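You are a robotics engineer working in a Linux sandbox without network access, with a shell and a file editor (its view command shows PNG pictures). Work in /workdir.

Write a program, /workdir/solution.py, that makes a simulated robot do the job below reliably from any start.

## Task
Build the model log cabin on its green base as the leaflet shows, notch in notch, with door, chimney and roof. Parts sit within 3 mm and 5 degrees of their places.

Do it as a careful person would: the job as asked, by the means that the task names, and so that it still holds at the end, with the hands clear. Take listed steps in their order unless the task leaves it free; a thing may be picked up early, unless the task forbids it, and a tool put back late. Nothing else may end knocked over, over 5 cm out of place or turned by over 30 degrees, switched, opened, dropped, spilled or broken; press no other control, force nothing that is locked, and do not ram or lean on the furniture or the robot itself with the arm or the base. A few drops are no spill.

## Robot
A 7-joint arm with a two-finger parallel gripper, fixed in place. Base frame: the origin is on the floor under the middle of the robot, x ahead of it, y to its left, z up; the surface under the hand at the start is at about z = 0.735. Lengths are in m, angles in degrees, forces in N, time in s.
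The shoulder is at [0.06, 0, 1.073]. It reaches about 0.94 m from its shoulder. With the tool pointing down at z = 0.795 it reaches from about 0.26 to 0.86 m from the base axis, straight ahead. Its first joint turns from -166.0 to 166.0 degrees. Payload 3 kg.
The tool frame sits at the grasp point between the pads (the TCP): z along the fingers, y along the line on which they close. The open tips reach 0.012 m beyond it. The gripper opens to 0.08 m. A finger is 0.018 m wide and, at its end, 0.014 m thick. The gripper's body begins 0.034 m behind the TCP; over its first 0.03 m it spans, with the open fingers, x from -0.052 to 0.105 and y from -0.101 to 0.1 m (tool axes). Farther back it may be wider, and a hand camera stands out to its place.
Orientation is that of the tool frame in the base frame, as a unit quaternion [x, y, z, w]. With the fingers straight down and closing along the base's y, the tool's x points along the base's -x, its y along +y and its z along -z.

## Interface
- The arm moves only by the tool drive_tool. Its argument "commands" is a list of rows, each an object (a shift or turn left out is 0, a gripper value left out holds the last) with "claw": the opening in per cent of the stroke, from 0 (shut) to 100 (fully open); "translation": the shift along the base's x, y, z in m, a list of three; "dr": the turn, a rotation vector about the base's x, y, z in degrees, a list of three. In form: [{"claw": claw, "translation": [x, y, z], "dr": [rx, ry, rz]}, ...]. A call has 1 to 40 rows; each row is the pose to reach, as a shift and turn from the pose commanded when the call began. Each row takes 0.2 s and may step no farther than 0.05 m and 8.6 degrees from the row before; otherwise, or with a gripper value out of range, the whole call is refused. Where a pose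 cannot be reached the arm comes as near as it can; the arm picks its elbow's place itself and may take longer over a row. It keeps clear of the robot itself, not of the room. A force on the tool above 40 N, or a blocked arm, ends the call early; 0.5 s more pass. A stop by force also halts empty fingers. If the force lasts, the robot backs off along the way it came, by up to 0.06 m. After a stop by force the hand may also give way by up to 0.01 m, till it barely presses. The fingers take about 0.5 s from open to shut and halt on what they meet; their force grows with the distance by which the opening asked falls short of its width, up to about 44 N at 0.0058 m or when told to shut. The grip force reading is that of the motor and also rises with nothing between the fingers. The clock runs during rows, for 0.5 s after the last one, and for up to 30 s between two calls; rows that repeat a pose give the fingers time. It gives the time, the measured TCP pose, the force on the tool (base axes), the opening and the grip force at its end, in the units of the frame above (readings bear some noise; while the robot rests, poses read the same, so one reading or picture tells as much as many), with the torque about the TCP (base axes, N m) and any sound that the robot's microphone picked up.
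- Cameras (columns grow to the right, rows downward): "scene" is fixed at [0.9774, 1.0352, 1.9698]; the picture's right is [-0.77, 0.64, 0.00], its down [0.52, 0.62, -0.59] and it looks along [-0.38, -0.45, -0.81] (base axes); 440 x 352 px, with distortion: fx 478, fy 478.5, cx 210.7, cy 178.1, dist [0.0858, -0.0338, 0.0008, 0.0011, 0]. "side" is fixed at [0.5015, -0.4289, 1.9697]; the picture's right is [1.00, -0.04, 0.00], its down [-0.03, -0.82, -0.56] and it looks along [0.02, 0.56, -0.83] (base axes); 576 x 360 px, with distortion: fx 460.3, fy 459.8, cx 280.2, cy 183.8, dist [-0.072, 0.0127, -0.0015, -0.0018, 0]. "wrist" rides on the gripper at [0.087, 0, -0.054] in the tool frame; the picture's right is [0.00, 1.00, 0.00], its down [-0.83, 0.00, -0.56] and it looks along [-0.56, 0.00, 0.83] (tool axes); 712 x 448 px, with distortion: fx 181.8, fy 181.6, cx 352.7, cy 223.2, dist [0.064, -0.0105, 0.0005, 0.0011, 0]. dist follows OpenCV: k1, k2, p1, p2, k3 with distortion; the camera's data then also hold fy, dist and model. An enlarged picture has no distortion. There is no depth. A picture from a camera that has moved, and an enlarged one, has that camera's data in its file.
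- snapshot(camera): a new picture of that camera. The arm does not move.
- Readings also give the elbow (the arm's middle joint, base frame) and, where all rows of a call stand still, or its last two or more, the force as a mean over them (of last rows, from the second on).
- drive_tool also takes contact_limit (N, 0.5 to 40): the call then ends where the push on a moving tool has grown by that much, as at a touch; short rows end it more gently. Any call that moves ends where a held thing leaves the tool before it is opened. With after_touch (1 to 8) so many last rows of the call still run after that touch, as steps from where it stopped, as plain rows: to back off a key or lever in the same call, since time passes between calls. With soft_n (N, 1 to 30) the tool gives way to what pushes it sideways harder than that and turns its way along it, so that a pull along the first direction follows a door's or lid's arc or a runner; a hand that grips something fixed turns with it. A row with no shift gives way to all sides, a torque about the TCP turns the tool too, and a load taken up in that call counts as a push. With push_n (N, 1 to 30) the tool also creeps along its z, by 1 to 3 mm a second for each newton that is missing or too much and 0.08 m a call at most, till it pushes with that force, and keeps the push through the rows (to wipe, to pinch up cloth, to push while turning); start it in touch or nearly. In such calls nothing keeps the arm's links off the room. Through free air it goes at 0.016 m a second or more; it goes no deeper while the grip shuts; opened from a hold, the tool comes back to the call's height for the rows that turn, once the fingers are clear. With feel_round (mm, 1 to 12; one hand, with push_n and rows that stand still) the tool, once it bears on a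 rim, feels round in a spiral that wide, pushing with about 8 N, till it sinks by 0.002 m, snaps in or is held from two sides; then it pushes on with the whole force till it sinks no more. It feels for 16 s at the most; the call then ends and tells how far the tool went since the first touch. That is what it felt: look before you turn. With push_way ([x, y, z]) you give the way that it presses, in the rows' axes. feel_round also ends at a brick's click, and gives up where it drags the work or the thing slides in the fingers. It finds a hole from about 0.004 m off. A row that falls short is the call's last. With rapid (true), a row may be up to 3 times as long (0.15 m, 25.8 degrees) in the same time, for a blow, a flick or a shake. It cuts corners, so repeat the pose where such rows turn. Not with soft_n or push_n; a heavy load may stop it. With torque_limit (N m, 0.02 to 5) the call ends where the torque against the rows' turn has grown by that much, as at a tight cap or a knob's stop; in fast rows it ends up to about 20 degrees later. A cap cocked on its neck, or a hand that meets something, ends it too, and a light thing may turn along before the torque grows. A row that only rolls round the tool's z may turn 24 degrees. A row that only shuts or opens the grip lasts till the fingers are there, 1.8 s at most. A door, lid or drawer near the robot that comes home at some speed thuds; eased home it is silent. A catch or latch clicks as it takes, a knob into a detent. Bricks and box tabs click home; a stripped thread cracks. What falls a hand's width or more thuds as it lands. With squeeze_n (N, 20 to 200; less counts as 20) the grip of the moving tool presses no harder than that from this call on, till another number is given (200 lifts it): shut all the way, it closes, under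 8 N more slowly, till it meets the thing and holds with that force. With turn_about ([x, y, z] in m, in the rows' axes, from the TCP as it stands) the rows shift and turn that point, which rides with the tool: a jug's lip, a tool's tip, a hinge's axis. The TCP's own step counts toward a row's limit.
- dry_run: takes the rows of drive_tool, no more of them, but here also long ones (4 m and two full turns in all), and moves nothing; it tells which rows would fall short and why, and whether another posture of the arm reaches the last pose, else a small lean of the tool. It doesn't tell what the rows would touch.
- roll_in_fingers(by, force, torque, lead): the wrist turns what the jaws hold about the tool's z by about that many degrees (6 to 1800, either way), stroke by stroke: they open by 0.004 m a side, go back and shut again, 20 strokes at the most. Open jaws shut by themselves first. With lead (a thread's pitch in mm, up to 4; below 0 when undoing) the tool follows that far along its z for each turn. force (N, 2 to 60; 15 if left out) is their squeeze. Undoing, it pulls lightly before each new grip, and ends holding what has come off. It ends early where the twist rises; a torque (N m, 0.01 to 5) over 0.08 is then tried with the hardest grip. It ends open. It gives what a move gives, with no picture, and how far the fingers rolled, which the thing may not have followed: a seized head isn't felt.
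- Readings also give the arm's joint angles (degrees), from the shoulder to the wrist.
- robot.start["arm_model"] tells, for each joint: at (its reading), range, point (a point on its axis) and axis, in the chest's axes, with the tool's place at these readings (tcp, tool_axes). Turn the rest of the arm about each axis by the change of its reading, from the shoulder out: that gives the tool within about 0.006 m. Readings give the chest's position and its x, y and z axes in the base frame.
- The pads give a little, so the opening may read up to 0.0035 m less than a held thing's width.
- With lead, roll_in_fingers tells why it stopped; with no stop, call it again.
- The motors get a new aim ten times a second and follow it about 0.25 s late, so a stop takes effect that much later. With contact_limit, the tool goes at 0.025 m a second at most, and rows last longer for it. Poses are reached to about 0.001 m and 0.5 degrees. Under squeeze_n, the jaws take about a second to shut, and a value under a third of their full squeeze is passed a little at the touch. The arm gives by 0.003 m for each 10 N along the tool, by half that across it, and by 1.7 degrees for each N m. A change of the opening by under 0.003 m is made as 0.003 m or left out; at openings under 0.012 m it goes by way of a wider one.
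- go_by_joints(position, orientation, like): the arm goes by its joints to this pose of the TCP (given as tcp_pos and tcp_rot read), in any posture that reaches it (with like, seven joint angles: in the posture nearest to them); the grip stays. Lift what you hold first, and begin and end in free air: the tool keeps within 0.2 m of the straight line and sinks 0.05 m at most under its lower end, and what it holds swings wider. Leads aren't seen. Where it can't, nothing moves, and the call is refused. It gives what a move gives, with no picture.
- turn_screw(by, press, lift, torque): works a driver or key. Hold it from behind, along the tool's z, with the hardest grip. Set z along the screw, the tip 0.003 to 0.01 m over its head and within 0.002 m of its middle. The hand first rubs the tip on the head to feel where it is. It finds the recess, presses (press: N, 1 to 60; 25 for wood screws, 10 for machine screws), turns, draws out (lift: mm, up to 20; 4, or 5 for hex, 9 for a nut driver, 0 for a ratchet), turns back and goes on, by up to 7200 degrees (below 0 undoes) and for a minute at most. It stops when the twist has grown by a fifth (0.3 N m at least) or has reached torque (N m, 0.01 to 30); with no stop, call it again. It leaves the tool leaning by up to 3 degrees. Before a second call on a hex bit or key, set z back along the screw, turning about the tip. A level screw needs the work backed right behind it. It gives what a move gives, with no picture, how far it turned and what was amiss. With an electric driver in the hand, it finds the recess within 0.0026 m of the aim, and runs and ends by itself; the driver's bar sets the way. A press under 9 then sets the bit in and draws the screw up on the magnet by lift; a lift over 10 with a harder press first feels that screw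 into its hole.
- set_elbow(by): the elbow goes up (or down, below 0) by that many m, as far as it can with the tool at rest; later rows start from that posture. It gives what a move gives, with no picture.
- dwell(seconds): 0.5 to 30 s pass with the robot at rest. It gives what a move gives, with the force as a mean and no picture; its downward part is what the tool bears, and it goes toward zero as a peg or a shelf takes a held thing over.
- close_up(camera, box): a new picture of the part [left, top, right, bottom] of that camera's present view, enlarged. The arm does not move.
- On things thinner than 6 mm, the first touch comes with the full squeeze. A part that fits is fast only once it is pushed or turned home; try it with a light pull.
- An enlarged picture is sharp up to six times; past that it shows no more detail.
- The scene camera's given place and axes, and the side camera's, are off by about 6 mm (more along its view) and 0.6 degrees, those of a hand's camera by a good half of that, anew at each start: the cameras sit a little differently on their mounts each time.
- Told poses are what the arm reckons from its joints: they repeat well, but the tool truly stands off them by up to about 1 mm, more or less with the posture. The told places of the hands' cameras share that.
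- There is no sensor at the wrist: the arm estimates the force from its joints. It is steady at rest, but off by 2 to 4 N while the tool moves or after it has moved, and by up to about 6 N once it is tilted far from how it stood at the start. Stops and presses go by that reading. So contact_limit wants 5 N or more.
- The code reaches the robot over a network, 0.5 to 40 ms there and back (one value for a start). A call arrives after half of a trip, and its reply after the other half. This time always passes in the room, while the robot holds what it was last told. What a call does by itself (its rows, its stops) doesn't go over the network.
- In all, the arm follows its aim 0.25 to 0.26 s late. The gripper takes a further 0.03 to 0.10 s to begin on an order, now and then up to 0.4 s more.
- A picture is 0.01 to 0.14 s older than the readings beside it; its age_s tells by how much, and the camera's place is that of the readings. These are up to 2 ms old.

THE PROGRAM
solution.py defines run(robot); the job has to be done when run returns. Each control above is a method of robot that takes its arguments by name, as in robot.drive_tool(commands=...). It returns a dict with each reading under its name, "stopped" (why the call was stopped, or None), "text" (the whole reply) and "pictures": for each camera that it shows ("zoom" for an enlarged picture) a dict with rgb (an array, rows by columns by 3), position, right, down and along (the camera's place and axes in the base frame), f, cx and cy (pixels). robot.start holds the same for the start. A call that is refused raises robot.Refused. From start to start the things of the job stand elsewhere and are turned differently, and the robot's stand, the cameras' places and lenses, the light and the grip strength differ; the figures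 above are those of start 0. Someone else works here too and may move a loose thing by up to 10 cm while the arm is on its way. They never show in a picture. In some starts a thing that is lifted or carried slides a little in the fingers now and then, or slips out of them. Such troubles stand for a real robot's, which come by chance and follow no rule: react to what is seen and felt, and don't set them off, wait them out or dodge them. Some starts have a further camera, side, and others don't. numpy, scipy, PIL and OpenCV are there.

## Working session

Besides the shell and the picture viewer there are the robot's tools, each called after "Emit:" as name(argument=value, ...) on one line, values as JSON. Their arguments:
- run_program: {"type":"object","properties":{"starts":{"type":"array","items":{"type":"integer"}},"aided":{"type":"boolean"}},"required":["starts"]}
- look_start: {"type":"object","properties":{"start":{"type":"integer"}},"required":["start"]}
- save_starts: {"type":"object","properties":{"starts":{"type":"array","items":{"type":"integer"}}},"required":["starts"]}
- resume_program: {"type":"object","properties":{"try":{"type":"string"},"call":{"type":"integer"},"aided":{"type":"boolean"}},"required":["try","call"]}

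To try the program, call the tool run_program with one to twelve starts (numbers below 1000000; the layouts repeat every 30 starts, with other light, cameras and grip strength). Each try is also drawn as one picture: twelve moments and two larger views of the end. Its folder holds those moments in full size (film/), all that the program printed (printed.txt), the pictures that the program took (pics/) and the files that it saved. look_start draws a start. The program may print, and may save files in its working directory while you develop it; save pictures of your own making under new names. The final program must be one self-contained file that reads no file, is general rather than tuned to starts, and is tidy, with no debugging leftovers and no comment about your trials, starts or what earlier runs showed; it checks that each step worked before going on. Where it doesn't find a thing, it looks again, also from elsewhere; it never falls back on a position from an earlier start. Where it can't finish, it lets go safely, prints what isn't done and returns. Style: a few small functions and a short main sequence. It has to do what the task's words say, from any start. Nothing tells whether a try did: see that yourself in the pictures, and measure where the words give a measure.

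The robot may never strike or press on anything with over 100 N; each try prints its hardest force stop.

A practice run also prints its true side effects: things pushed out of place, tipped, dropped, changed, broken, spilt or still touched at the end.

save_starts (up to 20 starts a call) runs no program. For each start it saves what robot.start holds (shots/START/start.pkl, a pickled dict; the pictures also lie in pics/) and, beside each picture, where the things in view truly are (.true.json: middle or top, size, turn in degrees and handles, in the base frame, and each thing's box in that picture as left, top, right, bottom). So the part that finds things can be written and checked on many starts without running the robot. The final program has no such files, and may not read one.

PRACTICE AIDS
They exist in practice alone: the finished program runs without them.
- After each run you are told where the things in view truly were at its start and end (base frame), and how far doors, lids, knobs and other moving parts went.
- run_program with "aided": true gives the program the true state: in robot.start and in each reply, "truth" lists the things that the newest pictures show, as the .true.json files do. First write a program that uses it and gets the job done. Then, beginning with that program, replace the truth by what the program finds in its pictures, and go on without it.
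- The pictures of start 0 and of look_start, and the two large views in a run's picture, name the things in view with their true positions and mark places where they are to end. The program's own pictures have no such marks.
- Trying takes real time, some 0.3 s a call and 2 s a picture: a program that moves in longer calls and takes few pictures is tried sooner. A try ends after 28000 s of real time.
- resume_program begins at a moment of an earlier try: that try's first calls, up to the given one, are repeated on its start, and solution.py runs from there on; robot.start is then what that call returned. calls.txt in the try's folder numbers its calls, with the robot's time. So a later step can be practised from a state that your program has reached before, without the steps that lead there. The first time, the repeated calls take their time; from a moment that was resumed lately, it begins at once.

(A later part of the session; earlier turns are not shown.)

```bash
cd /workdir && cat src/c_view.py src/d_kin.py
```

```text
# ---------------------------------------------------------------- Seeing

def edge_tensor(lab):
    """For each pixel the squared colour gradient, as a vector of twice its angle."""
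    gx, gy = (cv2.Scharr(lab[..., :3], cv2.CV_32F, dx, 1 - dx) / 32 for dx in (1, 0))
    return np.dstack([(gx * gx - gy * gy).sum(2), 2 * (gx * gy).sum(2)])


def paint_fits(lab):
    """How well colours suit each paint, however deep the shade. Where the picture is burnt out, any paint may be."""
    light, a, b, glare = np.moveaxis(lab, -1, 0)
    gain = 66 / (np.clip(light, 20, 50) + 16)
    return np.clip([suits(gain * a, gain * b) for suits in PAINTS.values()], 0.8 * glare.clip(0, 1), 1)


def sample(image, pixels):
    pixels = pixels.astype(np.float32)
    return cv2.remap(image, pixels[..., 0], pixels[..., 1], cv2.INTER_CUBIC, borderMode=cv2.BORDER_REPLICATE)


def camera_pose(picture):
    T = np.eye(4)
    T[:3] = np.column_stack([picture[key] for key in ("right", "down", "along", "position")])
    return T


class View:
    """An enlarged (so undistorted) picture, with its camera's pose and the things that hide others in it."""

    def __init__(self, picture, mount=np.eye(4), screens=(), tint=1):
        self.f, self.centre = picture["f"], np.array([picture["cx"], picture["cy"]])
        self.T, self.screens = camera_pose(picture) @ mount, list(screens)
        self.raw = cv2.GaussianBlur(np.float32(picture["rgb"]) / 255, (0, 0), 0.9)
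        self.develop(tint)

    def develop(self, tint):
        """Works out the Lab colours, with the glare as a fourth value, and the edges."""
        lab = cv2.cvtColor(np.float32(self.raw * tint).clip(0, 1), cv2.COLOR_RGB2Lab)
        self.lab = np.dstack([lab, np.clip((self.raw.max(2) - 0.93) / 0.04, 0, 1)])
        self.tensor = edge_tensor(self.lab)

    def project(self, points):
        """Pixels and depths of points."""
        local = (points - self.T[:3, 3]) @ self.T[:3, :3]
        depth = np.maximum(local[..., 2:], 1e-3)
        return self.centre + self.f * local[..., :2] / depth, depth[..., 0]

    def holds(self, points):
        pixels = self.project(points)[0]
        return np.all((pixels > 3) & (pixels < np.array(self.lab.shape[1::-1]) - 4), axis=-1)

    def grain(self, T):
        """The size of a pixel at a pose."""
        return self.project(T[:3, 3])[1] / self.f

    def visible(self, shape, T, others=()):
        """Indices of the shape's edge samples that this view would show if it stood at T."""
        index = shape.outline(apply(inv(T), self.T[:3, 3]))
        index = index[self.holds(apply(T, shape.point[index]))]
        for screen, at in [*self.screens, *others]:
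            back = inv(at)
            index = index[~screen.hides(apply(back @ T, shape.point[index]), apply(back, self.T[:3, 3]))]
        return index

    def unexplained(self, things):
        """An image that is 0 along the edges which these things show, and 1 elsewhere."""
        image = np.ones(self.lab.shape[:2], np.float32)
        for shape, T in things:
            index = self.visible(shape, T, things)
            dashes = shape.point[index, None] + 1.3 * MM * shape.tangent[index, None] * np.array([[-1], [1]])
            cv2.polylines(image, np.int32(self.project(apply(T, dashes))[0]), False, 0, int(3 * MM / self.grain(T)) + 1)
        return image

    def edges_near(self, points, tangents, reach):
        """Searches across model edges. Gives each one's direction of search in space, and the
        offsets (m) and strengths (0 to 1) of the picture's edges that run alike."""
        pixels, depth = self.project(points)
        along = unit(self.project(points + MM * tangents)[0] - pixels)
        normal = np.column_stack([-along[:, 1], along[:, 0]])
        count = int(min(reach * self.f / np.median(depth), 80)) + 4
        steps = np.arange(-count, count + 1)
        found = sample(self.tensor, pixels[:, None] + steps[:, None] * normal[:, None])
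        nx, ny = normal.T[..., None]
        energy = found[..., 0] * (nx * nx - ny * ny) + found[..., 1] * 2 * nx * ny
        profile = np.sqrt(np.maximum(3 * energy - 2 * norm(found, axis=2), 0))
        before, peak, after = profile[:, :-2], profile[:, 1:-1], profile[:, 2:]
        strength = np.where((peak > before) & (peak >= after), peak ** 2 / (peak ** 2 + 1.5 ** 2), 0)
        offset = steps[1:-1] + np.clip((after - before) / np.maximum(2 * (2 * peak - before - after), 1e-6), -1, 1)
        best = np.argsort(-strength, axis=1)[:, :6]
        slant = -np.sum(normal * (pixels - self.centre), axis=1) / self.f
        across = np.column_stack([normal, slant]) @ self.T[:3, :3].T
        size = norm(across, axis=1, keepdims=True)
        offset = np.take_along_axis(offset, best, 1) * depth[:, None] / self.f / size
        return across / size, offset, np.take_along_axis(strength, best, 1)

    def support(self, shape, T, index):
        """How well the picture bears out each of these edge samples, from 0 to 1."""
        blur = max(0.35 * MM, self.grain(T))
        _, offset, strength = self.edges_near(apply(T, shape.point[index]), shape.tangent[index] @ T[:3, :3].T, 3 * blur)
        return np.max(strength * np.exp(-0.5 * (offset / blur) ** 2), axis=1)


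def levers(T, points, directions):
    """How far points go along their directions for a small step of the frame T."""
    directions = directions @ T[:3, :3]
    return np.hstack([directions, np.cross(apply(inv(T), points), directions)])


def best_step(rows, blur, slack, so_far):
    """The step that lays edge samples on the picture edges near them. rows: (levers, offsets, strengths)
    for each view. slack: how freely each of the step's values may go beyond the steps so far."""
    jacobian, offset, strength = (np.vstack(column) for column in zip(*rows))
    hold, step = np.diag((2 * blur / np.array(slack)) ** 2), np.zeros(len(slack))
    for _ in range(8):
        miss = offset - (jacobian @ step)[:, None]
        weight = strength * np.exp(-0.5 * (miss / blur) ** 2)
        weight /= weight.sum(1, keepdims=True) + 0.15
        step += np.linalg.solve((jacobian.T * weight.sum(1)) @ jacobian + hold,
                                jacobian.T @ (weight * miss).sum(1) - hold @ (so_far + step))
    return step


def blurs(doubt, grain):
    """Ever finer tolerances, from the doubt about a pose down to a pixel."""
    return np.geomspace(doubt, grain, 2 + max(0, round(np.log2(doubt / grain))))


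# How freely a fit may shift along and turn about the base's axes.
FREE = (0.02, 0.02, 0.02, 0.5, 0.5, 0.5)
LYING = (0.02, 0.02, 0.0005, 0.1, 0.1, 0.5)
STEADY = (0.02, 0.02, 0.002, 1e-4, 1e-4, 0.1)
LEVEL = (0.05, 0.05, 1e-6, 1e-6, 1e-6, 0.5)
PLUMB = (1e-6, 1e-6, 0.02, 1e-6, 1e-6, 1e-6)


def fit(shape, T, views, doubt=4 * MM, others=(), slack=FREE):
    """Moves a shape from about T till its edges lie on those in the pictures."""
    total, pivot = np.zeros(6), pose(apply(T, shape.middle))
    shown = [(view, index) for view in views if len(index := view.visible(shape, T, others))]
    for blur in blurs(doubt, max(0.25 * MM, np.mean([view.grain(T) for view in views]))) if shown else ():
        rows = []
        for view, index in shown:
            points = apply(T, shape.point[index])
            across, *edges = view.edges_near(points, shape.tangent[index] @ T[:3, :3].T, 2.5 * blur)
            rows.append((levers(pivot, points, across), *edges))
        step = best_step(rows, blur, slack, total)
        T, total = pivot @ nudge(step) @ inv(pivot) @ T, total + step
    return T


def fit_roll(log, T, view, rolls):
    """Turns a log about its axis, by one of the rolls, till the creases in its notches lie on edges in the picture."""
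    def merit(roll):
        index = view.visible(log, T @ pose(x=roll))
        index = index[abs(log.tangent[index, 0]) < 0.5]
        if len(index) < 10:
            return 0
        found, crease = view.support(log, T @ pose(x=roll), index), abs(log.tangent[index, 1]) > 0.999
        return found[crease].sum() / (crease.sum() + 10) + found.mean() - min(abs(roll), 20) / 400
    return T @ pose(x=max(rolls, key=merit))


def balance(tangents):
    """Weights that let the few edges across a thing count about as much as the many along it."""
    weights = np.sum((tangents @ tangents.T) ** 8, axis=1) ** -0.7
    return weights / weights.sum()


def likeness(shape, T, views, others=()):
    """How well the pictures bear out the edges and paints of a shape at T, from 0 to 1."""
    total, count = 0.0, 20
    for view in views:
        index = view.visible(shape, T, others)
        if len(index) > 10:
            edges = balance(shape.tangent[index]) @ view.support(shape, T, index)
            inset = np.clip(view.grain(T) / MM, 0.4, 1) * (shape.inner - shape.point)[index]
            colours = paint_fits(sample(view.lab, view.project(apply(T, shape.point[index] + inset))[0][None])[0])
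            total += len(index) * edges * colours[shape.paint[index], np.arange(len(index))].mean()
            count += len(index)
    return total / count


def search(view, ground, half, wanted, known=()):
    """Slides the outlines of shapes over the picture, rectified to a patch of ground with these half sizes.
    wanted: (shape, its poses at the patch's origin, how many to find). The edges of known things don't count.
    Gives (score, shape, pose) for each find."""
    cell, unexplained = 2.5 * MM, view.unexplained(known)
    rim = int(max(norm(apply(T, shape.corners)[:, :2], axis=1).max() for shape, poses, _ in wanted for T in poses) / cell) + 2
    nx, ny = (int(h / cell) for h in half)
    xs, ys = (np.arange(-2 * (n + rim), 2 * (n + rim)) * cell / 2 - cell / 4 for n in (nx, ny))

    @functools.cache
    def level(height):
        points = apply(ground, np.dstack([*np.meshgrid(xs, ys), np.full((len(ys), len(xs)), height * MM)]))
        lab, counts = (sample(image, view.project(points)[0]) for image in (view.lab, unexplained))
        tensor = edge_tensor(lab) * (counts[..., None] > 0.5)
        tensor = cv2.GaussianBlur(tensor / (norm(tensor, axis=2, keepdims=True) + 3 ** 2), (0, 0), 1.5)
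        inside = view.holds(points)
        return [cv2.resize(m * inside, None, fx=0.5, fy=0.5, interpolation=cv2.INTER_AREA)
                for m in (tensor[..., 0], tensor[..., 1], *paint_fits(lab))]

    def window(point, channel):
        i, j = np.round(point[:2] / cell).astype(int) + rim
        return level(6 * round(point[2] / (6 * MM)))[channel][j:j + 2 * ny, i:i + 2 * nx]

    found = []
    for shape, poses, count in wanted:
        best, which = np.zeros((2, 2 * ny, 2 * nx), np.float32)
        for k, T in enumerate(poses):
            index, weights = plan_outline(shape, tuple(T[2, :3].round(3)))
            tangents = shape.tangent[index] @ T[:3, :3].T
            angles = 2 * np.arctan2(tangents[:, 1], tangents[:, 0])
            edges, colours = np.zeros((2, *best.shape), np.float32)
            for point, angle, weight in zip(apply(T, shape.point[index]), angles, weights):
                cv2.scaleAdd(window(point, 0), -weight * np.cos(angle), edges, edges)
                cv2.scaleAdd(window(point, 1), -weight * np.sin(angle), edges, edges)
            for point, paint in zip(apply(T, shape.inner[index[::3]]), shape.paint[index[::3]]):
                colours += window(point, 2 + paint)
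            score = edges * (colours / len(index[::3])) ** 2
            which[score > best] = k
            np.maximum(best, score, out=best)
        peaks = np.argwhere((best == cv2.dilate(best, np.ones((15, 15)))) & (best > 0.05))
        for j, i in sorted(peaks, key=lambda peak: -best[tuple(peak)])[:count]:
            found.append((best[j, i], shape, ground @ pose(((i - nx) * cell, (j - ny) * cell, 0)) @ poses[int(which[j, i])]))
    return found


@functools.cache
def plan_outline(shape, up):
    """Some sixty edge samples that show when a shape is seen from far above, and their weights."""
    index = shape.outline(10 * np.array(up) + 0.01)
    index = index[(abs(shape.tangent[index] @ up) < 0.7) & (shape.point[index] @ up < 0.135)]
    index = np.random.default_rng(0).permutation(index)[:90]
    flat = shape.tangent[index] - np.outer(shape.tangent[index] @ up, up)
    return index, balance(unit(flat))


def calibrate(base, views):
    """Finds how the hand camera truly sits on its mount, from views of the base with the hand turned
    different ways. Gives the correction and the base's pose. Both keep the error in the base's height."""
    total, mount = np.zeros(12), np.eye(4)
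    for blur in [6 * MM, *blurs(6 * MM, 0.4 * MM)]:
        rows = []
        for view in views:
            index = view.visible(BASE, base)
            points = apply(base, BASE.point[index])
            across, *edges = view.edges_near(points, BASE.tangent[index] @ base[:3, :3].T, 2.5 * blur)
            rows.append((np.hstack([levers(base, points, across), -levers(view.T, points, across)]), *edges))
        step = best_step(rows, blur, (0.05, 0.05, 1e-6, 1e-4, 1e-4, 0.5, 0.005, 0.005, 0.005, 0.02, 0.02, 0.02), total)
        base, mount, total = base @ nudge(step[:6]), mount @ nudge(step[6:]), total + step
        for view in views:
            view.T = view.T @ nudge(step[6:])
    return mount, base


# ---------------------------------------------------------------- Moving

class Trouble(Exception):
    """A step did not work as planned. The place, if there is one, is worth a look."""

    def __init__(self, text, place=None):
        super().__init__(text)
        self.place = place


class Kinematics:
    """The arm's joints as the robot describes them at the start."""

    def __init__(self, start):
        model = start["arm_model"]
        self.zero, self.limits = np.radians(model["at"]), np.radians(model["range"]) + [0.06, -0.06]
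        self.limits[3] = 0.6, self.limits[3, 1] + 0.04
        self.points = np.array(model["point"]) + start["chest position"]
        self.axes = unit(np.array(model["axis"]))
        self.tool = pose(np.array(model["tcp"]) + start["chest position"])
        self.tool[:3, :3] = Rotation.from_matrix(np.transpose(model["tool_axes"])).as_matrix()
        self.shoulder = self.points[0]
        self.span = norm(np.diff(self.points[[1, 3, 4]], axis=0), axis=1).sum() + 0.088

    def forward(self, joints):
        """The tool's pose, and a point on and the direction of each joint's axis."""
        T, points, axes = np.eye(4), [], []
        for point, axis, angle in zip(self.points, self.axes, joints - self.zero):
            points.append(apply(T, point))
            axes.append(T[:3, :3] @ axis)
            T[:3, :3] = T[:3, :3] @ cv2.Rodrigues(axis * angle)[0]
            T[:3, 3] += points[-1] - apply(T, point)
        return T @ self.tool, np.array(points), np.array(axes)

    def bearings(self, T):
        """About where the first and the last joint stand for tool poses."""
        heading = np.arctan2(T[..., 1, 3] - self.shoulder[1], T[..., 0, 3] - self.shoulder[0])
        lowest = self.limits[6].mean() - np.pi
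        return heading, (heading - np.arctan2(-T[..., 0, 1], T[..., 1, 1]) - lowest) % (2 * np.pi) + lowest

    def solve(self, goal, joints=None):
        """Joint angles with the elbow up (or near those given) that put the tool at a pose, or None."""
        if joints is None:
            heading, twist = self.bearings(goal)
            joints = np.array([heading, 0.4, 0, 1.9, 0, 0.8, twist])
        for count in range(30):
            T, points, axes = self.forward(joints)
            miss = np.r_[goal[:3, 3] - T[:3, 3], 0.3 * cv2.Rodrigues(goal[:3, :3] @ T[:3, :3].T)[0][:, 0]]
            if norm(miss) < 0.3 * MM and count > 3:
                return joints
            J = np.hstack([np.cross(axes, T[:3, 3] - points), 0.3 * axes]).T
            back = J.T @ inv(J @ J.T + 1e-5 * np.eye(6))
            ease = -joints * [0, 0, 0.5, 0, 0.1, 0, 0] * (count < 12)
            step = back @ (miss - J @ ease) + ease
            joints = np.clip(joints + step / max(1, abs(step).max() / 0.4), *self.limits.T)
        return None


class Arm(Kinematics):
    """The robot's controls, with the last readings."""

    def __init__(self, robot):
        super().__init__(robot.start)
        self.robot, self.mount, self.tint = robot, np.eye(4), 1
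        self.read(robot.start)
        self.load, self.width, self.empty, self.wide = None, 0, 0, self.gap
        self.lens = robot.start["pictures"]["wrist"]
        self.eye = inv(self.T) @ camera_pose(self.lens)

    def read(self, reply):
        self.T = pose(reply["tcp_pos"])
        self.T[:3, :3] = Rotation.from_quat(reply["tcp_rot"]).as_matrix()
        self.joints, self.gap = np.radians(reply["joint angles"]), reply["finger_gap"] / MM
        return reply["stopped"]

    def call(self, control, **arguments):
        """Runs a control. Gives the reason if it was stopped."""
        try:
            stopped = self.read(control(**arguments))
        except self.robot.Refused as refusal:
            raise Trouble(f"the robot refused a move: {refusal}") from None
        if self.load and (self.gap < self.empty or "left the tool" in (stopped or "")):
            shape, self.load = self.load[0], None
            raise Trouble(f"the {NAMES[shape]} slipped out of the fingers")
        return stopped

    def drive(self, poses, **options):
        """Goes through poses, one in each row, and rests at the last. Gives the reason if it was stopped."""
        rows = [{"translation": (T - self.T)[:3, 3].tolist(), "dr": turn(self.T, T).tolist()} for T in [*poses, poses[-1]]]
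        return self.call(self.robot.drive_tool, commands=rows, **options)

    def reach(self, goal, stride=0.03, **options):
        """Goes straight toward a pose. Gives the reason if it was stopped."""
        return self.drive(straight(self.T, goal, stride), **options)

    def move(self, goal, **options):
        """Goes straight to a pose."""
        for _ in range(2):
            if stopped := self.reach(goal, **options):
                raise Trouble(stopped)
            if near(self.T, goal, 3, 2):
                return
        raise Trouble("the arm fell short")

    def glide(self, joints):
        """Goes slowly along the way that the joints would take, so that a part that drops does not roll far.
        Gives whether it arrived. It does not set out where the elbow has to change its place."""
        def way(count):
            return [self.forward(q)[0] for q in np.linspace(self.joints, joints, count + 1)]

        rows = sum(max(norm((b - a)[:3, 3]) / 0.011, norm(turn(a, b)) / 4) for a, b in itertools.pairwise(way(20)))
        if rows > 60 or abs(self.joints - joints)[2] > 0.5:
            return False
        if stopped := self.drive(way(min(int(rows) + 1, 39))[1:]):
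            raise Trouble(stopped)
        return near(self.T, self.forward(joints)[0], 5, 3)

    def swing(self, joints):
        """Goes by the joints."""
        goal = self.forward(joints)[0]
        stopped = self.call(self.robot.go_by_joints, position=goal[:3, 3].tolist(), like=np.degrees(joints).tolist(),
                            orientation=Rotation.from_matrix(goal[:3, :3]).as_quat().tolist())
        if stopped:
            raise Trouble(stopped)

    def claw(self, gap):
        """Drives the fingers to a gap in mm."""
        if abs(gap - self.gap) > 1:
            self.call(self.robot.drive_tool, commands=[{"claw": min(gap / 0.8, 100)}])

    def open(self, gap):
        """Opens the fingers to a gap in mm, and so lets go of what they hold."""
        self.load, self.wide = None, gap
        self.claw(gap)

    def grip(self, shape, held, width):
        """Shuts the fingers on a part of that width; on a log only just, so that they don't shoot it off if it slips."""
        self.claw(width - 2.5 if shape in LOGS else 0)
        self.empty = width - (1.8 if shape in LOGS else 4)
        if not self.empty < self.gap < width + 3:
            raise Trouble(f"the fingers missed the {NAMES[shape]}")
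        self.load, self.width = (shape, held), width

    def look(self, points):
        """An enlarged view of the points, from the hand."""
        lens = self.lens
        local = apply(inv(self.T @ self.eye @ self.mount), points)
        flat = np.clip(local[:, :2] / np.maximum(local[:, 2:], 0.01), -1.8, 1.8)
        pixels = flat * lens["f"] * (1 + lens["dist"][0] * np.sum(flat ** 2, axis=1, keepdims=True))
        pixels, size = pixels + (lens["cx"], lens["cy"]), np.array(lens["rgb"].shape[1::-1])
        box = np.r_[np.clip(pixels.min(0) - 12, 0, size - 40), np.clip(pixels.max(0) + 12, 39, size - 1)]
        picture = self.robot.close_up(camera="wrist", box=box.astype(int).tolist())["pictures"]["zoom"]
        return View(picture, self.mount, [(fingers(round(self.gap)), self.T), (PALM, self.T @ shift(z=-2))], self.tint)
```

```bash
cd /workdir && cat src/e_site.py src/f_plan.py
```

```text
# ---------------------------------------------------------------- Knowing the table

TOPS = {MAT: 9 * MM, BASE: -TABLE * MM}


def match(shape, guesses, view, others, doubts, slack=FREE):
    """The likeness and pose of the best fit that starts from one of the guesses, with one of the doubts (mm)."""
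    fits = [fit(shape, T, [view], doubt * MM, others, slack) for T in guesses for doubt in doubts]
    return max(((likeness(shape, T, [view], others), T) for T in fits), key=lambda found: found[0])


def measure(shape, guesses, view, others):
    """The likeness and pose of a part that a close view should show at one of the guesses. Where it
    matches poorly, the part is sought round about."""
    def refined(score, found):
        if shape in LOGS and score > 0.15:
            found = fit(shape, fit_roll(shape, found, view, range(-90, 90, 5)), [view], MM, others)
            found = fit_roll(shape, found, view, range(-14, 15, 2))
            score = likeness(shape, found, [view], others)
        return score, found

    best = refined(*match(shape, guesses, view, others, (0.6, 1.5, 4)))
    if best[0] < 0.55:
        spread = np.r_[[5 * MM] * 3, 0.8 if shape in LOGS else 0.15, 0.08, 0.08]
        around = [guesses[0] @ nudge(step) for step in np.random.default_rng(0).normal(0, spread, (60, 6))]
        afar = refined(*match(shape, around, view, others, [3]))
        best = afar if afar[0] > best[0] + 0.08 else best
    return best[0], min(twins(shape, best[1]), key=lambda T: norm(turn(T, guesses[0])))


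def alike(shape, T):
    """Poses that a part seen roughly at T may truly have."""
    if shape in (DOOR, CHIMNEY) and abs(T[2, 2]) < 0.5:
        return [T, T @ pose(2 * shape.middle, x=180)]
    return [T @ pose(x=tilt) for tilt in ((0, -15, 15) if shape is PANEL else (0, -30, 30) if shape in LOGS else (0,))]


def twins(shape, T):
    """The poses in which a part looks just as at T."""
    return [T @ pose(x=x, z=z) for x in (0, 180)[:1 + (shape in LOGS)] for z in (0, 180)]


@functools.cache
def resting_poses(shape):
    """For each way to rest, the poses on the table in all directions."""
    return [[resting(shape, pose(z=angle) @ rest) for angle in range(0, 180 if rest is UPRIGHT or shape in LOGS else 360, 4)]
            for rest in RESTS[shape] + [pose(x=90)] * (shape in LOGS)]


@functools.cache
def leaning_poses(shape):
    tilts = [pose(y=pitch) for pitch in (0, 12, 24, 36, 48)] if shape in LOGS else [
        pose(x=x, y=y) for x, y in ((0, 0), (20, 0), (-20, 0), (0, 20), (0, -20))]
    return [resting(shape, pose(z=angle) @ tilt @ rest) for rest in RESTS[shape] for tilt in tilts for angle in range(0, 360, 6)]


def shadow(shape, T):
    return cv2.convexHull(np.float32(apply(T, shape.corners)[:, :2] / MM))


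def overlap(a, b):
    """The share of the smaller of two things that the other covers, seen from above."""
    a, b = shadow(*a), shadow(*b)
    return cv2.intersectConvexConvex(a, b)[0] / min(cv2.contourArea(a), cv2.contourArea(b))


class Site:
    """Where things stand: the base, the mat and the leaflet, the parts built in and the loose ones."""

    def __init__(self, base):
        self.base, self.fixtures, self.built, self.sightings, self.loose = base, [], (), [], []
        self.setbacks, self.origin = 0, None

    @property
    def floor(self):
        return self.table[2, 3]

    @property
    def mat(self):
        return self.fixtures[0][1]

    @property
    def table(self):
        """A frame on the table, under the place that the base has on the mat at first."""
        return self.mat @ shift(-12, 49) if self.fixtures else self.base @ shift(z=TABLE)

    @property
    def to_do(self):
        return [step for step in range(len(STEPS)) if step not in self.built]

    @property
    def seated(self):
        return [(STEPS[step][0], self.base @ STEPS[step][1]) for step in self.built]

    @property
    def fixed(self):
        return [(BASE, self.base), *self.fixtures, *self.seated]

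    def shift_all(self, by):
        self.base, self.fixtures = by @ self.base, [(shape, by @ T) for shape, T in self.fixtures]
        self.sightings = [(score, (shape, by @ T)) for score, (shape, T) in self.sightings]
        self.choose()

    def things(self, but=None):
        return self.fixed + [part for part in self.loose if part is not but]

    def ground(self, points):
        """The height of the table, the mat or the base's plate under each point."""
        heights = np.full(len(points), self.floor)
        for shape, at in self.fixed[::-1]:
            if shape in TOPS:
                local = apply(inv(at), points)[:, :2]
                heights[np.all((local > shape.low[:2]) & (local < shape.high[:2]), axis=1)] = self.floor + TOPS[shape]
        return heights

    def grounded(self, shape, T, view):
        """Slides a pose along the line of sight till the part rests on the ground."""
        points, ray = apply(T, shape.point), (T - view.T)[:3, 3]
        return pose(ray * np.max(self.ground(points) - points[:, 2]) / ray[2]) @ T

    def plausible(self, shape, T):
        """Whether a part could stand at T: over the table, borne by something, and not sunk in a fixed thing."""
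        inner = apply(T, shape.inner[::8])
        borne = (np.min(inner[:, 2] - self.ground(inner)) < 12 * MM
                 or any(touches(shape, T, *thing, 5 * MM) for thing in self.things() if thing[0] is not EASEL))
        if not borne or TABLE_TOP.distance(apply(inv(self.mat), inner.mean(0))) > 0:
            return False
        sunk = [other.distance(apply(inv(at), inner)) < (-9 if other is EASEL else -1) * MM
                for other, at in self.fixed if other is not MAT]
        return np.mean(np.any([inner[:, 2] < self.floor - 2 * MM, *sunk], axis=0)) < 0.15

    def forget(self, gone):
        self.sightings = [(score, part) for score, part in self.sightings if not gone(part)]
        self.choose()

    def weed(self):
        """Drops the sightings that are poor or were outdone."""
        self.sightings = [(score, part) for score, part in self.sightings if score > 0.33 and self.holds(part)]
        self.choose()

    def note(self, score, shape, T):
        """Records a sighting and gives the part."""
        self.sightings.append((score, (shape, T)))
        self.choose()
        return self.sightings[-1][1]

    def parts(self, shape):
        """The loose parts of a shape; only those on the base, if there are any."""
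        parts = [part for part in self.loose if part[0] is shape]
        return [part for part in parts if self.on_base(part)] or parts

    def neighbours(self, part, reach):
        """The other loose parts that lie within some reach of a part, the nearest first."""
        outline = cKDTree(apply(part[1], part[0].point))
        gaps = [(outline.query(apply(other[1], other[0].point))[0].min(), other) for other in self.loose if other is not part]
        return [other for gap, other in sorted(gaps, key=lambda found: found[0]) if gap < reach]

    def spot(self, part):
        """How far a part lies to the right of the mat's middle, and behind it."""
        return apply(inv(self.mat) @ part[1], part[0].middle)[:2]

    def on_base(self, part):
        return overlap(part, (BASE, self.base)) > 0.15

    def fills(self, part, seat):
        """Whether a part sits in a seat."""
        return any(near(part[1], twin, 2.5, 4) for twin in twins(part[0], self.base @ seat))

    def missing(self):
        """The kinds of parts of which too few are known."""
        return set(collections.Counter(STEPS[step][0] for step in self.to_do)
                   - collections.Counter(shape for shape, _ in self.loose))

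    def vanished(self, part, view, others):
        """Whether a thing that should be in plain view does not show in its place."""
        (shape, T), others = part, [other for other in others if other is not part]
        if len(view.visible(shape, T, others)) < 0.7 * len(shape.outline(apply(inv(T), view.T[:3, 3]))):
            return False
        score = match(shape, [T], view, others, (1, 3))[0]
        log("shows", shape, score, T, view)
        return score < 0.2

    def holds(self, part):
        return any(part is other for other in self.loose)

    def choose(self):
        """Takes the best sightings that don't share a place as the loose parts."""
        left, self.loose = [STEPS[step][0] for step in self.to_do], []
        for _, part in sorted(self.sightings, key=lambda sighting: -sighting[0]):
            if part[0] in left and all(overlap(part, other) < 0.35 for other in self.loose):
                left.remove(part[0])
                self.loose.append(part)

    def study(self, view, middle, half):
        """Searches a patch of the table (its frame and half sizes) for the parts that are still needed."""
        def settled(shape, guesses, doubt):
            return match(shape, [self.grounded(shape, T, view) for T in guesses], view, self.fixtures, [doubt], LYING)

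        needed = [STEPS[step][0] for step in self.to_do]
        wanted = [(shape, poses, needed.count(shape) + (8 if poses[0][2, 2] > 0.9 else 3))
                  for shape in NAMES if shape in needed for poses in resting_poses(shape)]
        for _, shape, T in search(view, middle @ shift(z=5), np.array(half) * MM, wanted):
            score, T = settled(shape, alike(shape, T), 4)
            if score > 0.15 and self.plausible(shape, T):
                score, T = settled(shape, [settled(shape, alike(shape, T), 3)[1]], 2)
                leaning = 1 if shape in (*LOGS, PANEL) else abs(T[2, :3]).max() ** 6
                self.note(score * leaning * view.holds(apply(T, shape.point)).mean() ** 3, shape, T)

    def rummage(self, view, middle, half):
        """Searches a patch of the table for missing parts that lie on other things or lean against them."""
        def credible(shape, T):
            size = norm(np.ptp(view.project(apply(T, shape.corners))[0], axis=0)) * view.grain(T)
            return size > 1.1 * shape.radius and self.plausible(shape, T)

        top = max([STEPS[step][1][2, 3] / MM for step in self.built], default=0) - TABLE
        known = [(cabin(self.built), self.base), *self.loose]
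        for shape in [shape for shape in NAMES if shape in self.missing()]:
            found = [match(shape, alike(shape, T), view, (), (2, 5)) for height in np.arange(9, top + 25, 20) for _, _, T
                     in search(view, middle @ shift(z=height), np.array(half) * MM, [(shape, leaning_poses(shape), 5)], known)]
            for _, T in sorted([(score, T) for score, T in found if credible(shape, T)], key=lambda best: -best[0])[:4]:
                score, T = measure(shape, [T], view, self.fixed)
                if score > 0.4 and credible(shape, T):
                    self.note(score, shape, T)


# ---------------------------------------------------------------- Planning

# By how many mm the fingers may open wider than a part, the best first.
TAKING, LEAVING = np.array([16, 10, 7]), np.array([20, 10, 5])
EXTREMES = np.vstack([PALM.corners[:4], CAMERA.corners[:8]])


def clear(movers, things, floor, margin=1.5 * MM):
    """Whether the moving shapes keep a margin to the things and the table."""
    return (all(apply(T, shape.corners)[:, 2].min() > floor + margin for shape, T in movers)
            and not any(touches(*mover, *thing, margin) for mover in movers for thing in things))


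def wobbly(part):
    """Whether a part is a gable that stands on its round foot."""
    return part[0] is GABLE and part[1][2, 2] > 0.9


def hand_at(T, gap):
    return [(fingers(round(gap)), T), (PALM, T), (CAMERA, T)]


def arm_clear(arm, joints, things, floor):
    """Whether the forearm and the wrist, taken as a row of balls, keep off the things and the table."""
    tool, points, axes = arm.forward(joints)
    balls = np.vstack([np.linspace(points[3], points[4], 6), points[4] + np.outer((0.04, -0.04), axes[5]),
                       (tool @ shift(z=-200))[:3, 3]])
    return balls[:, 2].min() > floor + 0.09 and all(
        shape.distance(apply(inv(T), balls)).min() > 0.08
        for shape, T in things if shape is EASEL or T[2, 3] + 2 * shape.radius + 0.08 > balls[:, 2].min())


@functools.cache
def grips(shape):
    """Every way to hold a part: the tool's poses in the part's frame, the widths held and how awkward each is."""
    ways = [(pose(y=pitch) @ shift(z=-depth), depth / 15) for pitch in range(0, 360, 15) for depth in (4, 8)]
    rows = [(at @ way, width, risk + cost) for at, width, risk in PINCHES[shape] for way, cost in ways]
    poses, widths, awkward = (np.array(column) for column in zip(*rows, *NOTCH_GRIPS.get(shape, ())))
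    return np.vstack([poses, poses @ pose(z=180)]), np.tile(widths, 2), np.tile(awkward, 2)


def strain(arm, site, T, limit):
    """How awkward tool poses are for the arm; infinite where they lean past the limit or are plainly impossible."""
    lean = np.degrees(np.arccos(np.clip(-T[..., 2, 2], -1, 1)))
    twist = abs(arm.bearings(T)[1] - arm.limits[6].mean())
    wrist = (T @ shift(z=-207))[..., :3, 3] - arm.shoulder
    cramp = np.maximum(0.335 - norm(wrist[..., :2], axis=-1), 0)
    lowest = T[..., 2, 3] + (T[..., 2, :3] @ EXTREMES.T).min(-1)
    possible = (lean < limit) & (norm(wrist, axis=-1) < arm.span) & (lowest > site.floor)
    return np.where(possible, lean / 40 + (twist / np.pi) ** 4 + 20 * cramp, np.inf)


def handy(joints, T, bend=17):
    """Whether the arm has a posture with the elbow up and the wrist so bent that small moves need no great turns."""
    if joints is None:
        return False
    elbow, forearm, wrist = abs(np.degrees(joints[[2, 4, 5]]))
    return elbow < 35 and (wrist > bend or forearm < 25 and T[2, 2] < -0.95)


def opening(arm, site, T, gaps, others, own=(), margin=1.5 * MM):
    """The first of the gaps with which the hand has room to come to a pose and to leave it, or None.
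    It keeps well off the mat's edge, since a nudge to the mat topples what stands on it."""
    def room(tool, gap, things=(*own, *others, (APRON, site.mat))):
        return clear(hand_at(tool, gap), things, site.floor, margin)

    def reached(joints):
        return handy(joints, T, 5 if site.setbacks > 2 else 17) and arm_clear(arm, joints, others, site.floor)

    joints = arm.solve(T) if room(T, gaps[-1]) else None
    if (not reached(joints) or not all(reached(arm.solve(away, joints)) for away in (T @ shift(z=-HOVER), shift(z=LIFT) @ T))
            or not all(room(shift(z=rise) @ T, gaps[-1], others) for rise in (10, 25, LIFT))):
        return None
    return next((gap for gap in gaps if all(room(T @ shift(z=-back), gap) for back in range(0, HOVER + 1, 10))), None)


def release_gap(arm, site, goal):
    """The gap with which the part in the hand can be let go at a pose, or None."""
    tool, gaps = goal @ inv(arm.load[1]), arm.width + LEAVING
    return (opening(arm, site, tool, gaps[:2], site.things(), margin=2.5 * MM)
            or opening(arm, site, tool, gaps[1:], site.things(), margin=0))


Plan = collections.namedtuple("Plan", "cost part tool gap grip width")
Goal = collections.namedtuple("Goal", "pose cost useful", defaults=[0, lambda: True])


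def choose_grip(arm, site, part, goals):
    """The easiest way to take a part such that it can be set at one of the goals, or None.
    At first it keeps well off standing gables; the more setbacks there have been, the more it is left to chance."""
    (shape, T), others = part, site.things(part)
    others += [(GABLE, other[1] @ shift(y=y, z=3)) for other in site.loose for y in (-3.5, 3.5)
               if wobbly(other) and other is not part and not site.setbacks]
    poses, widths, awkward = grips(shape)
    tools = np.array([goal.pose for goal in goals])[:, None] @ poses
    limit = LEANS[shape] + 15 * (site.setbacks > 2)
    costs = awkward + strain(arm, site, T @ poses, limit) + strain(arm, site, tools, limit)
    costs += np.add.outer([goal.cost for goal in goals], np.random.default_rng(site.setbacks).random(len(poses)) * (site.setbacks // 2) / 2)
    taking = functools.cache(lambda k: opening(arm, site, T @ poses[k], widths[k] + TAKING, others, [part]))
    for j, k in zip(*np.unravel_index(np.argsort(costs, axis=None)[:np.isfinite(costs).sum()], costs.shape)):
        if (taking(k) and opening(arm, site, tools[j, k], widths[k] + LEAVING, others, [(shape, goals[j].pose)])
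                and goals[j].useful()):
            return Plan(costs[j, k], part, T @ poses[k], taking(k), poses[k], widths[k])
    return None


def free_places(site, shape, rest):
    """Goals on the mat, well away from the cabin and the edges, where a part that rests in this way has most room.
    Logs had best lie crosswise, so that they cannot roll off the front."""
    mat, outline, places, chosen = site.mat, apply(resting(shape, rest), shape.point[::10]), [], []
    others = cKDTree(np.vstack([apply(T, other.point[::4])[:, :2] for other, T in site.things() if other is not MAT]))
    ways = [pose(z=yaw) for yaw in range(0, 180, 30 if shape is GABLE else 90)]
    for way in ways:
        bounds = (MAT.high - abs(apply(way, outline)).max(0))[:2] / MM - 15
        bounds -= 35 * abs(way[:2, 1]) * (shape in LOGS) + np.array([0, 40]) * (shape is GABLE)
        for x, y in itertools.product(*(np.linspace(-r, r, int(r / 5) + 1) for r in bounds.clip(0))):
            T = mat @ shift(x, y, 9) @ way
            room = others.query(apply(T, outline)[:, :2])[0].min() / MM
            if abs((inv(site.base) @ T)[0, 3]) > 225 * MM and room > 15:
                places.append(Goal(T, 40 / room + abs(y) / 200 + abs(way[0, 0]) * (shape in LOGS)))
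    for place in sorted(places, key=lambda place: place.cost):
        if len(chosen) < 3 * len(ways) and not any(near(place.pose, other.pose, 70, 20) for other in chosen):
            chosen.append(place)
    return [Goal(T @ pose(z=half_turn) @ resting(shape, rest), cost)
            for T, cost, _ in chosen for half_turn in (0, 180)[:1 + (rest is not UPRIGHT)]]


def seatings(site, shape, seat):
    """Lists of poses in which a part may be let go into its seat, the best first. Where the arm cannot lean
    enough, a panel is set on its upper edge and tips on to the slope, and a log is laid in still rolled."""
    T = site.base @ seat
    if shape is PANEL:
        return [twins(shape, T @ shift(y=36 + tilt / 8) @ pose(x=-tilt) @ shift(y=-35)) for tilt in range(0, 29, 7)]
    rolls = np.array([0, 15, 30, 45, 60] if shape in LOGS else [0])
    rises = shape.high[1] * (np.cos(np.radians(60 - rolls)) - 0.5)
    return [[twin for x in {roll, -roll} for twin in twins(shape, T @ pose((0, 0, rise), x=x))]
            for roll, rise in zip(rolls, rises)]


def destinations(arm, site, shape, seat):
    """Lists of goals to bring a part to, the best first: its seat, then free places on the mat in each way to rest.
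    Of those, the ones from which it can be brought on to a better goal come first."""
    def leads_on(place, better):
        return functools.cache(lambda: any(choose_grip(arm, site, (shape, place), goals) for goals in better))

    def laid(places, roll):
        return [Goal(twin, *rest) for T, *rest in places for x in {roll, -roll} for twin in twins(shape, T @ pose(x=x))]

    seats = [] if seat is None else [[Goal(T) for T in poses] for poses in seatings(site, shape, seat)]
    yield from seats
    better = seats[:4]
    for rest in RESTS[shape]:
        if places := free_places(site, shape, rest):
            choices = [[Goal(T, cost, leads_on(T, better)) for T, cost, _ in places], places] if seats else [places]
            yield from itertools.starmap(laid, itertools.product(choices, range(0, 91 if shape in LOGS else 1, 15)))
            better = [*better, laid(places, 0)]


def choose_part(arm, site, parts, seat):
    """The plan for that one of the like parts which is easiest to bring nearer to the seat, or None. They go from
    the mat's middle outward, each making way for the next. But logs that may tip off its edge go first, and
    so do those on which a standing gable may topple."""
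    def cost(plan):
        (shape, T), y = plan.part, site.spot(plan.part)[1]
        tipping = abs(T[2, 0]) > 0.03 or abs(y - MAT.low[1]) < 6 * MM
        urgent = shape in LOGS and (tipping or any(map(wobbly, site.neighbours(plan.part, 0.035))))
        return plan.cost + 10 * min(abs(y), 0.15) + 1.5 * (y > 0) - 5 * urgent

    for goals in destinations(arm, site, parts[0][0], seat):
        plans = [plan for part in parts if (plan := choose_grip(arm, site, part, goals))]
        if plans:
            return min(plans, key=cost)
    return None


def choose_goal(arm, site, seat):
    """The best pose to which the part in the hand can be brought."""
    shape, held = arm.load
    for goals in destinations(arm, site, shape, seat):
        tools = np.array([goal.pose for goal in goals]) @ inv(held)
        costs = strain(arm, site, tools, LEANS[shape] + 20) + [goal.cost for goal in goals]
        for k in np.argsort(costs)[:np.isfinite(costs).sum()]:
            if release_gap(arm, site, goals[k].pose) and goals[k].useful():
                return goals[k].pose
    raise Trouble(f"there is no place for the {NAMES[shape]}")


def hemmed_in(part, walls):
    """Whether these walls leave the hand little room straight over a part's middle."""
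    poses, widths, awkward = grips(part[0])
    tools, widths = part[1] @ poses[awkward < 0.6], widths[awkward < 0.6]
    plain = np.flatnonzero(tools[:, 2, 2] < min(tools[:, 2, 2].min() + 0.001, -0.9))
    return len(plain) > 0 and not any(clear(hand_at(tools[k], widths[k] + 10), walls, 0, 7 * MM) for k in plain)


def has_room(arm, site, T, margin):
    """Whether the hand and its load would keep clear of everything at a pose."""
    movers = hand_at(T, arm.gap) + ([(arm.load[0], T @ arm.load[1])] if arm.load else [])
    return clear(movers, site.things(), site.floor, margin)


def crossing(arm, site, a, b, margin):
    """Whether the arm and its load keep clear of everything while the joints go from a to b."""
    span = norm((arm.forward(a)[0] - arm.forward(b)[0])[:3, 3]) + 0.12 * abs(a - b).max()
    return all(has_room(arm, site, arm.forward(joints)[0], margin) and arm_clear(arm, joints, site.things(), site.floor)
               for joints in np.linspace(a, b, int(span / 0.015) + 2))


def find_route(arm, site, goal):
    """A free way for the hand and its load: straight up, across by the joints and straight down.
    Gives the pose at the top, the joint angles at the stages of the crossing and the margin that it keeps."""
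    def climb(T, joints, height):
        while T[2, 3] < height - MM:
            higher = pose((0, 0, min(0.01, height - T[2, 3]))) @ T
            if (solved := arm.solve(higher, joints)) is None:
                break
            T, joints = higher, solved
        return T, joints

    def inland(T, height, by):
        outward = (T[:3, 3] - arm.shoulder) * [1, 1, 0]
        return pose(unit(outward) * max(-by, 0.32 - norm(outward)) + (0, 0, max(0, height - T[2, 3]))) @ T

    def stages(a, b):
        span = max(norm((arm.forward(a)[0] - arm.forward(b)[0])[:3, 3]), 0.25 * abs(a - b)[:6].max())
        return np.linspace(a, b, int(span / 0.25) + 2)[1:]

    last = arm.solve(goal)
    detours = sorted(itertools.product((0, 0.02, 0.04, 0.07, 0.11, 0.16, 0.24, 0.33), (0, 0.06, 0.15)), key=sum)
    for margin, (rise, back) in itertools.product((10 * MM, 3 * MM), detours):
        height = min(max(arm.T[2, 3], goal[2, 3]), site.floor + 0.2) + rise
        up, first = climb(arm.T, arm.joints, height)
        between = [arm.solve(inland(T, height, back)) for T in (arm.T, goal) if back]
        if last is not None and all(joints is not None for joints in between):
            legs = list(itertools.pairwise([first, *between, climb(goal, last, height)[1]]))
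            if all(crossing(arm, site, *leg, margin) for leg in legs):
                return up, np.vstack([stages(*leg) for leg in legs]), margin
    raise Trouble("there is no free way")


def follow(arm, site, up, stages, margin):
    """Follows a route. The arm picks its own posture, so each stage is checked from where the joints truly are.
    Gives whether it got through."""
    if not near(arm.T, up, 3, 1):
        arm.move(up)
    for joints in stages:
        if not crossing(arm, site, arm.joints, joints, 0.6 * margin):
            return False
        if not (arm.load and arm.glide(joints)):
            arm.swing(joints)
    return True


def travel(arm, site, goal):
    """Takes the hand to a pose by a free way."""
    if not near(arm.T, goal, 20, 8) and not any(follow(arm, site, *find_route(arm, site, goal)) for _ in range(5)):
        raise Trouble("the arm does not keep to its way")
    if not near(arm.T, goal, 3, 1):
        arm.move(goal)


def overlook(arm, site, point, height, yaw):
    """Brings the hand about that high over a point, with the camera looking toward the yaw."""
    outward = unit((point - arm.shoulder) * [1, 1, 0])
    for aside, back, rise in itertools.product((0, 60, -60), (0, 0.06, -0.06, 0.12, 0.18, 0.25), (0, 0.08, 0.16)):
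        T = pose(point - back * outward + (0, 0, height + rise), y=180, z=yaw + aside)
        if arm.solve(T) is not None and has_room(arm, site, T, 20 * MM):
            return travel(arm, site, T)
    raise Trouble("a place cannot be looked at")
```

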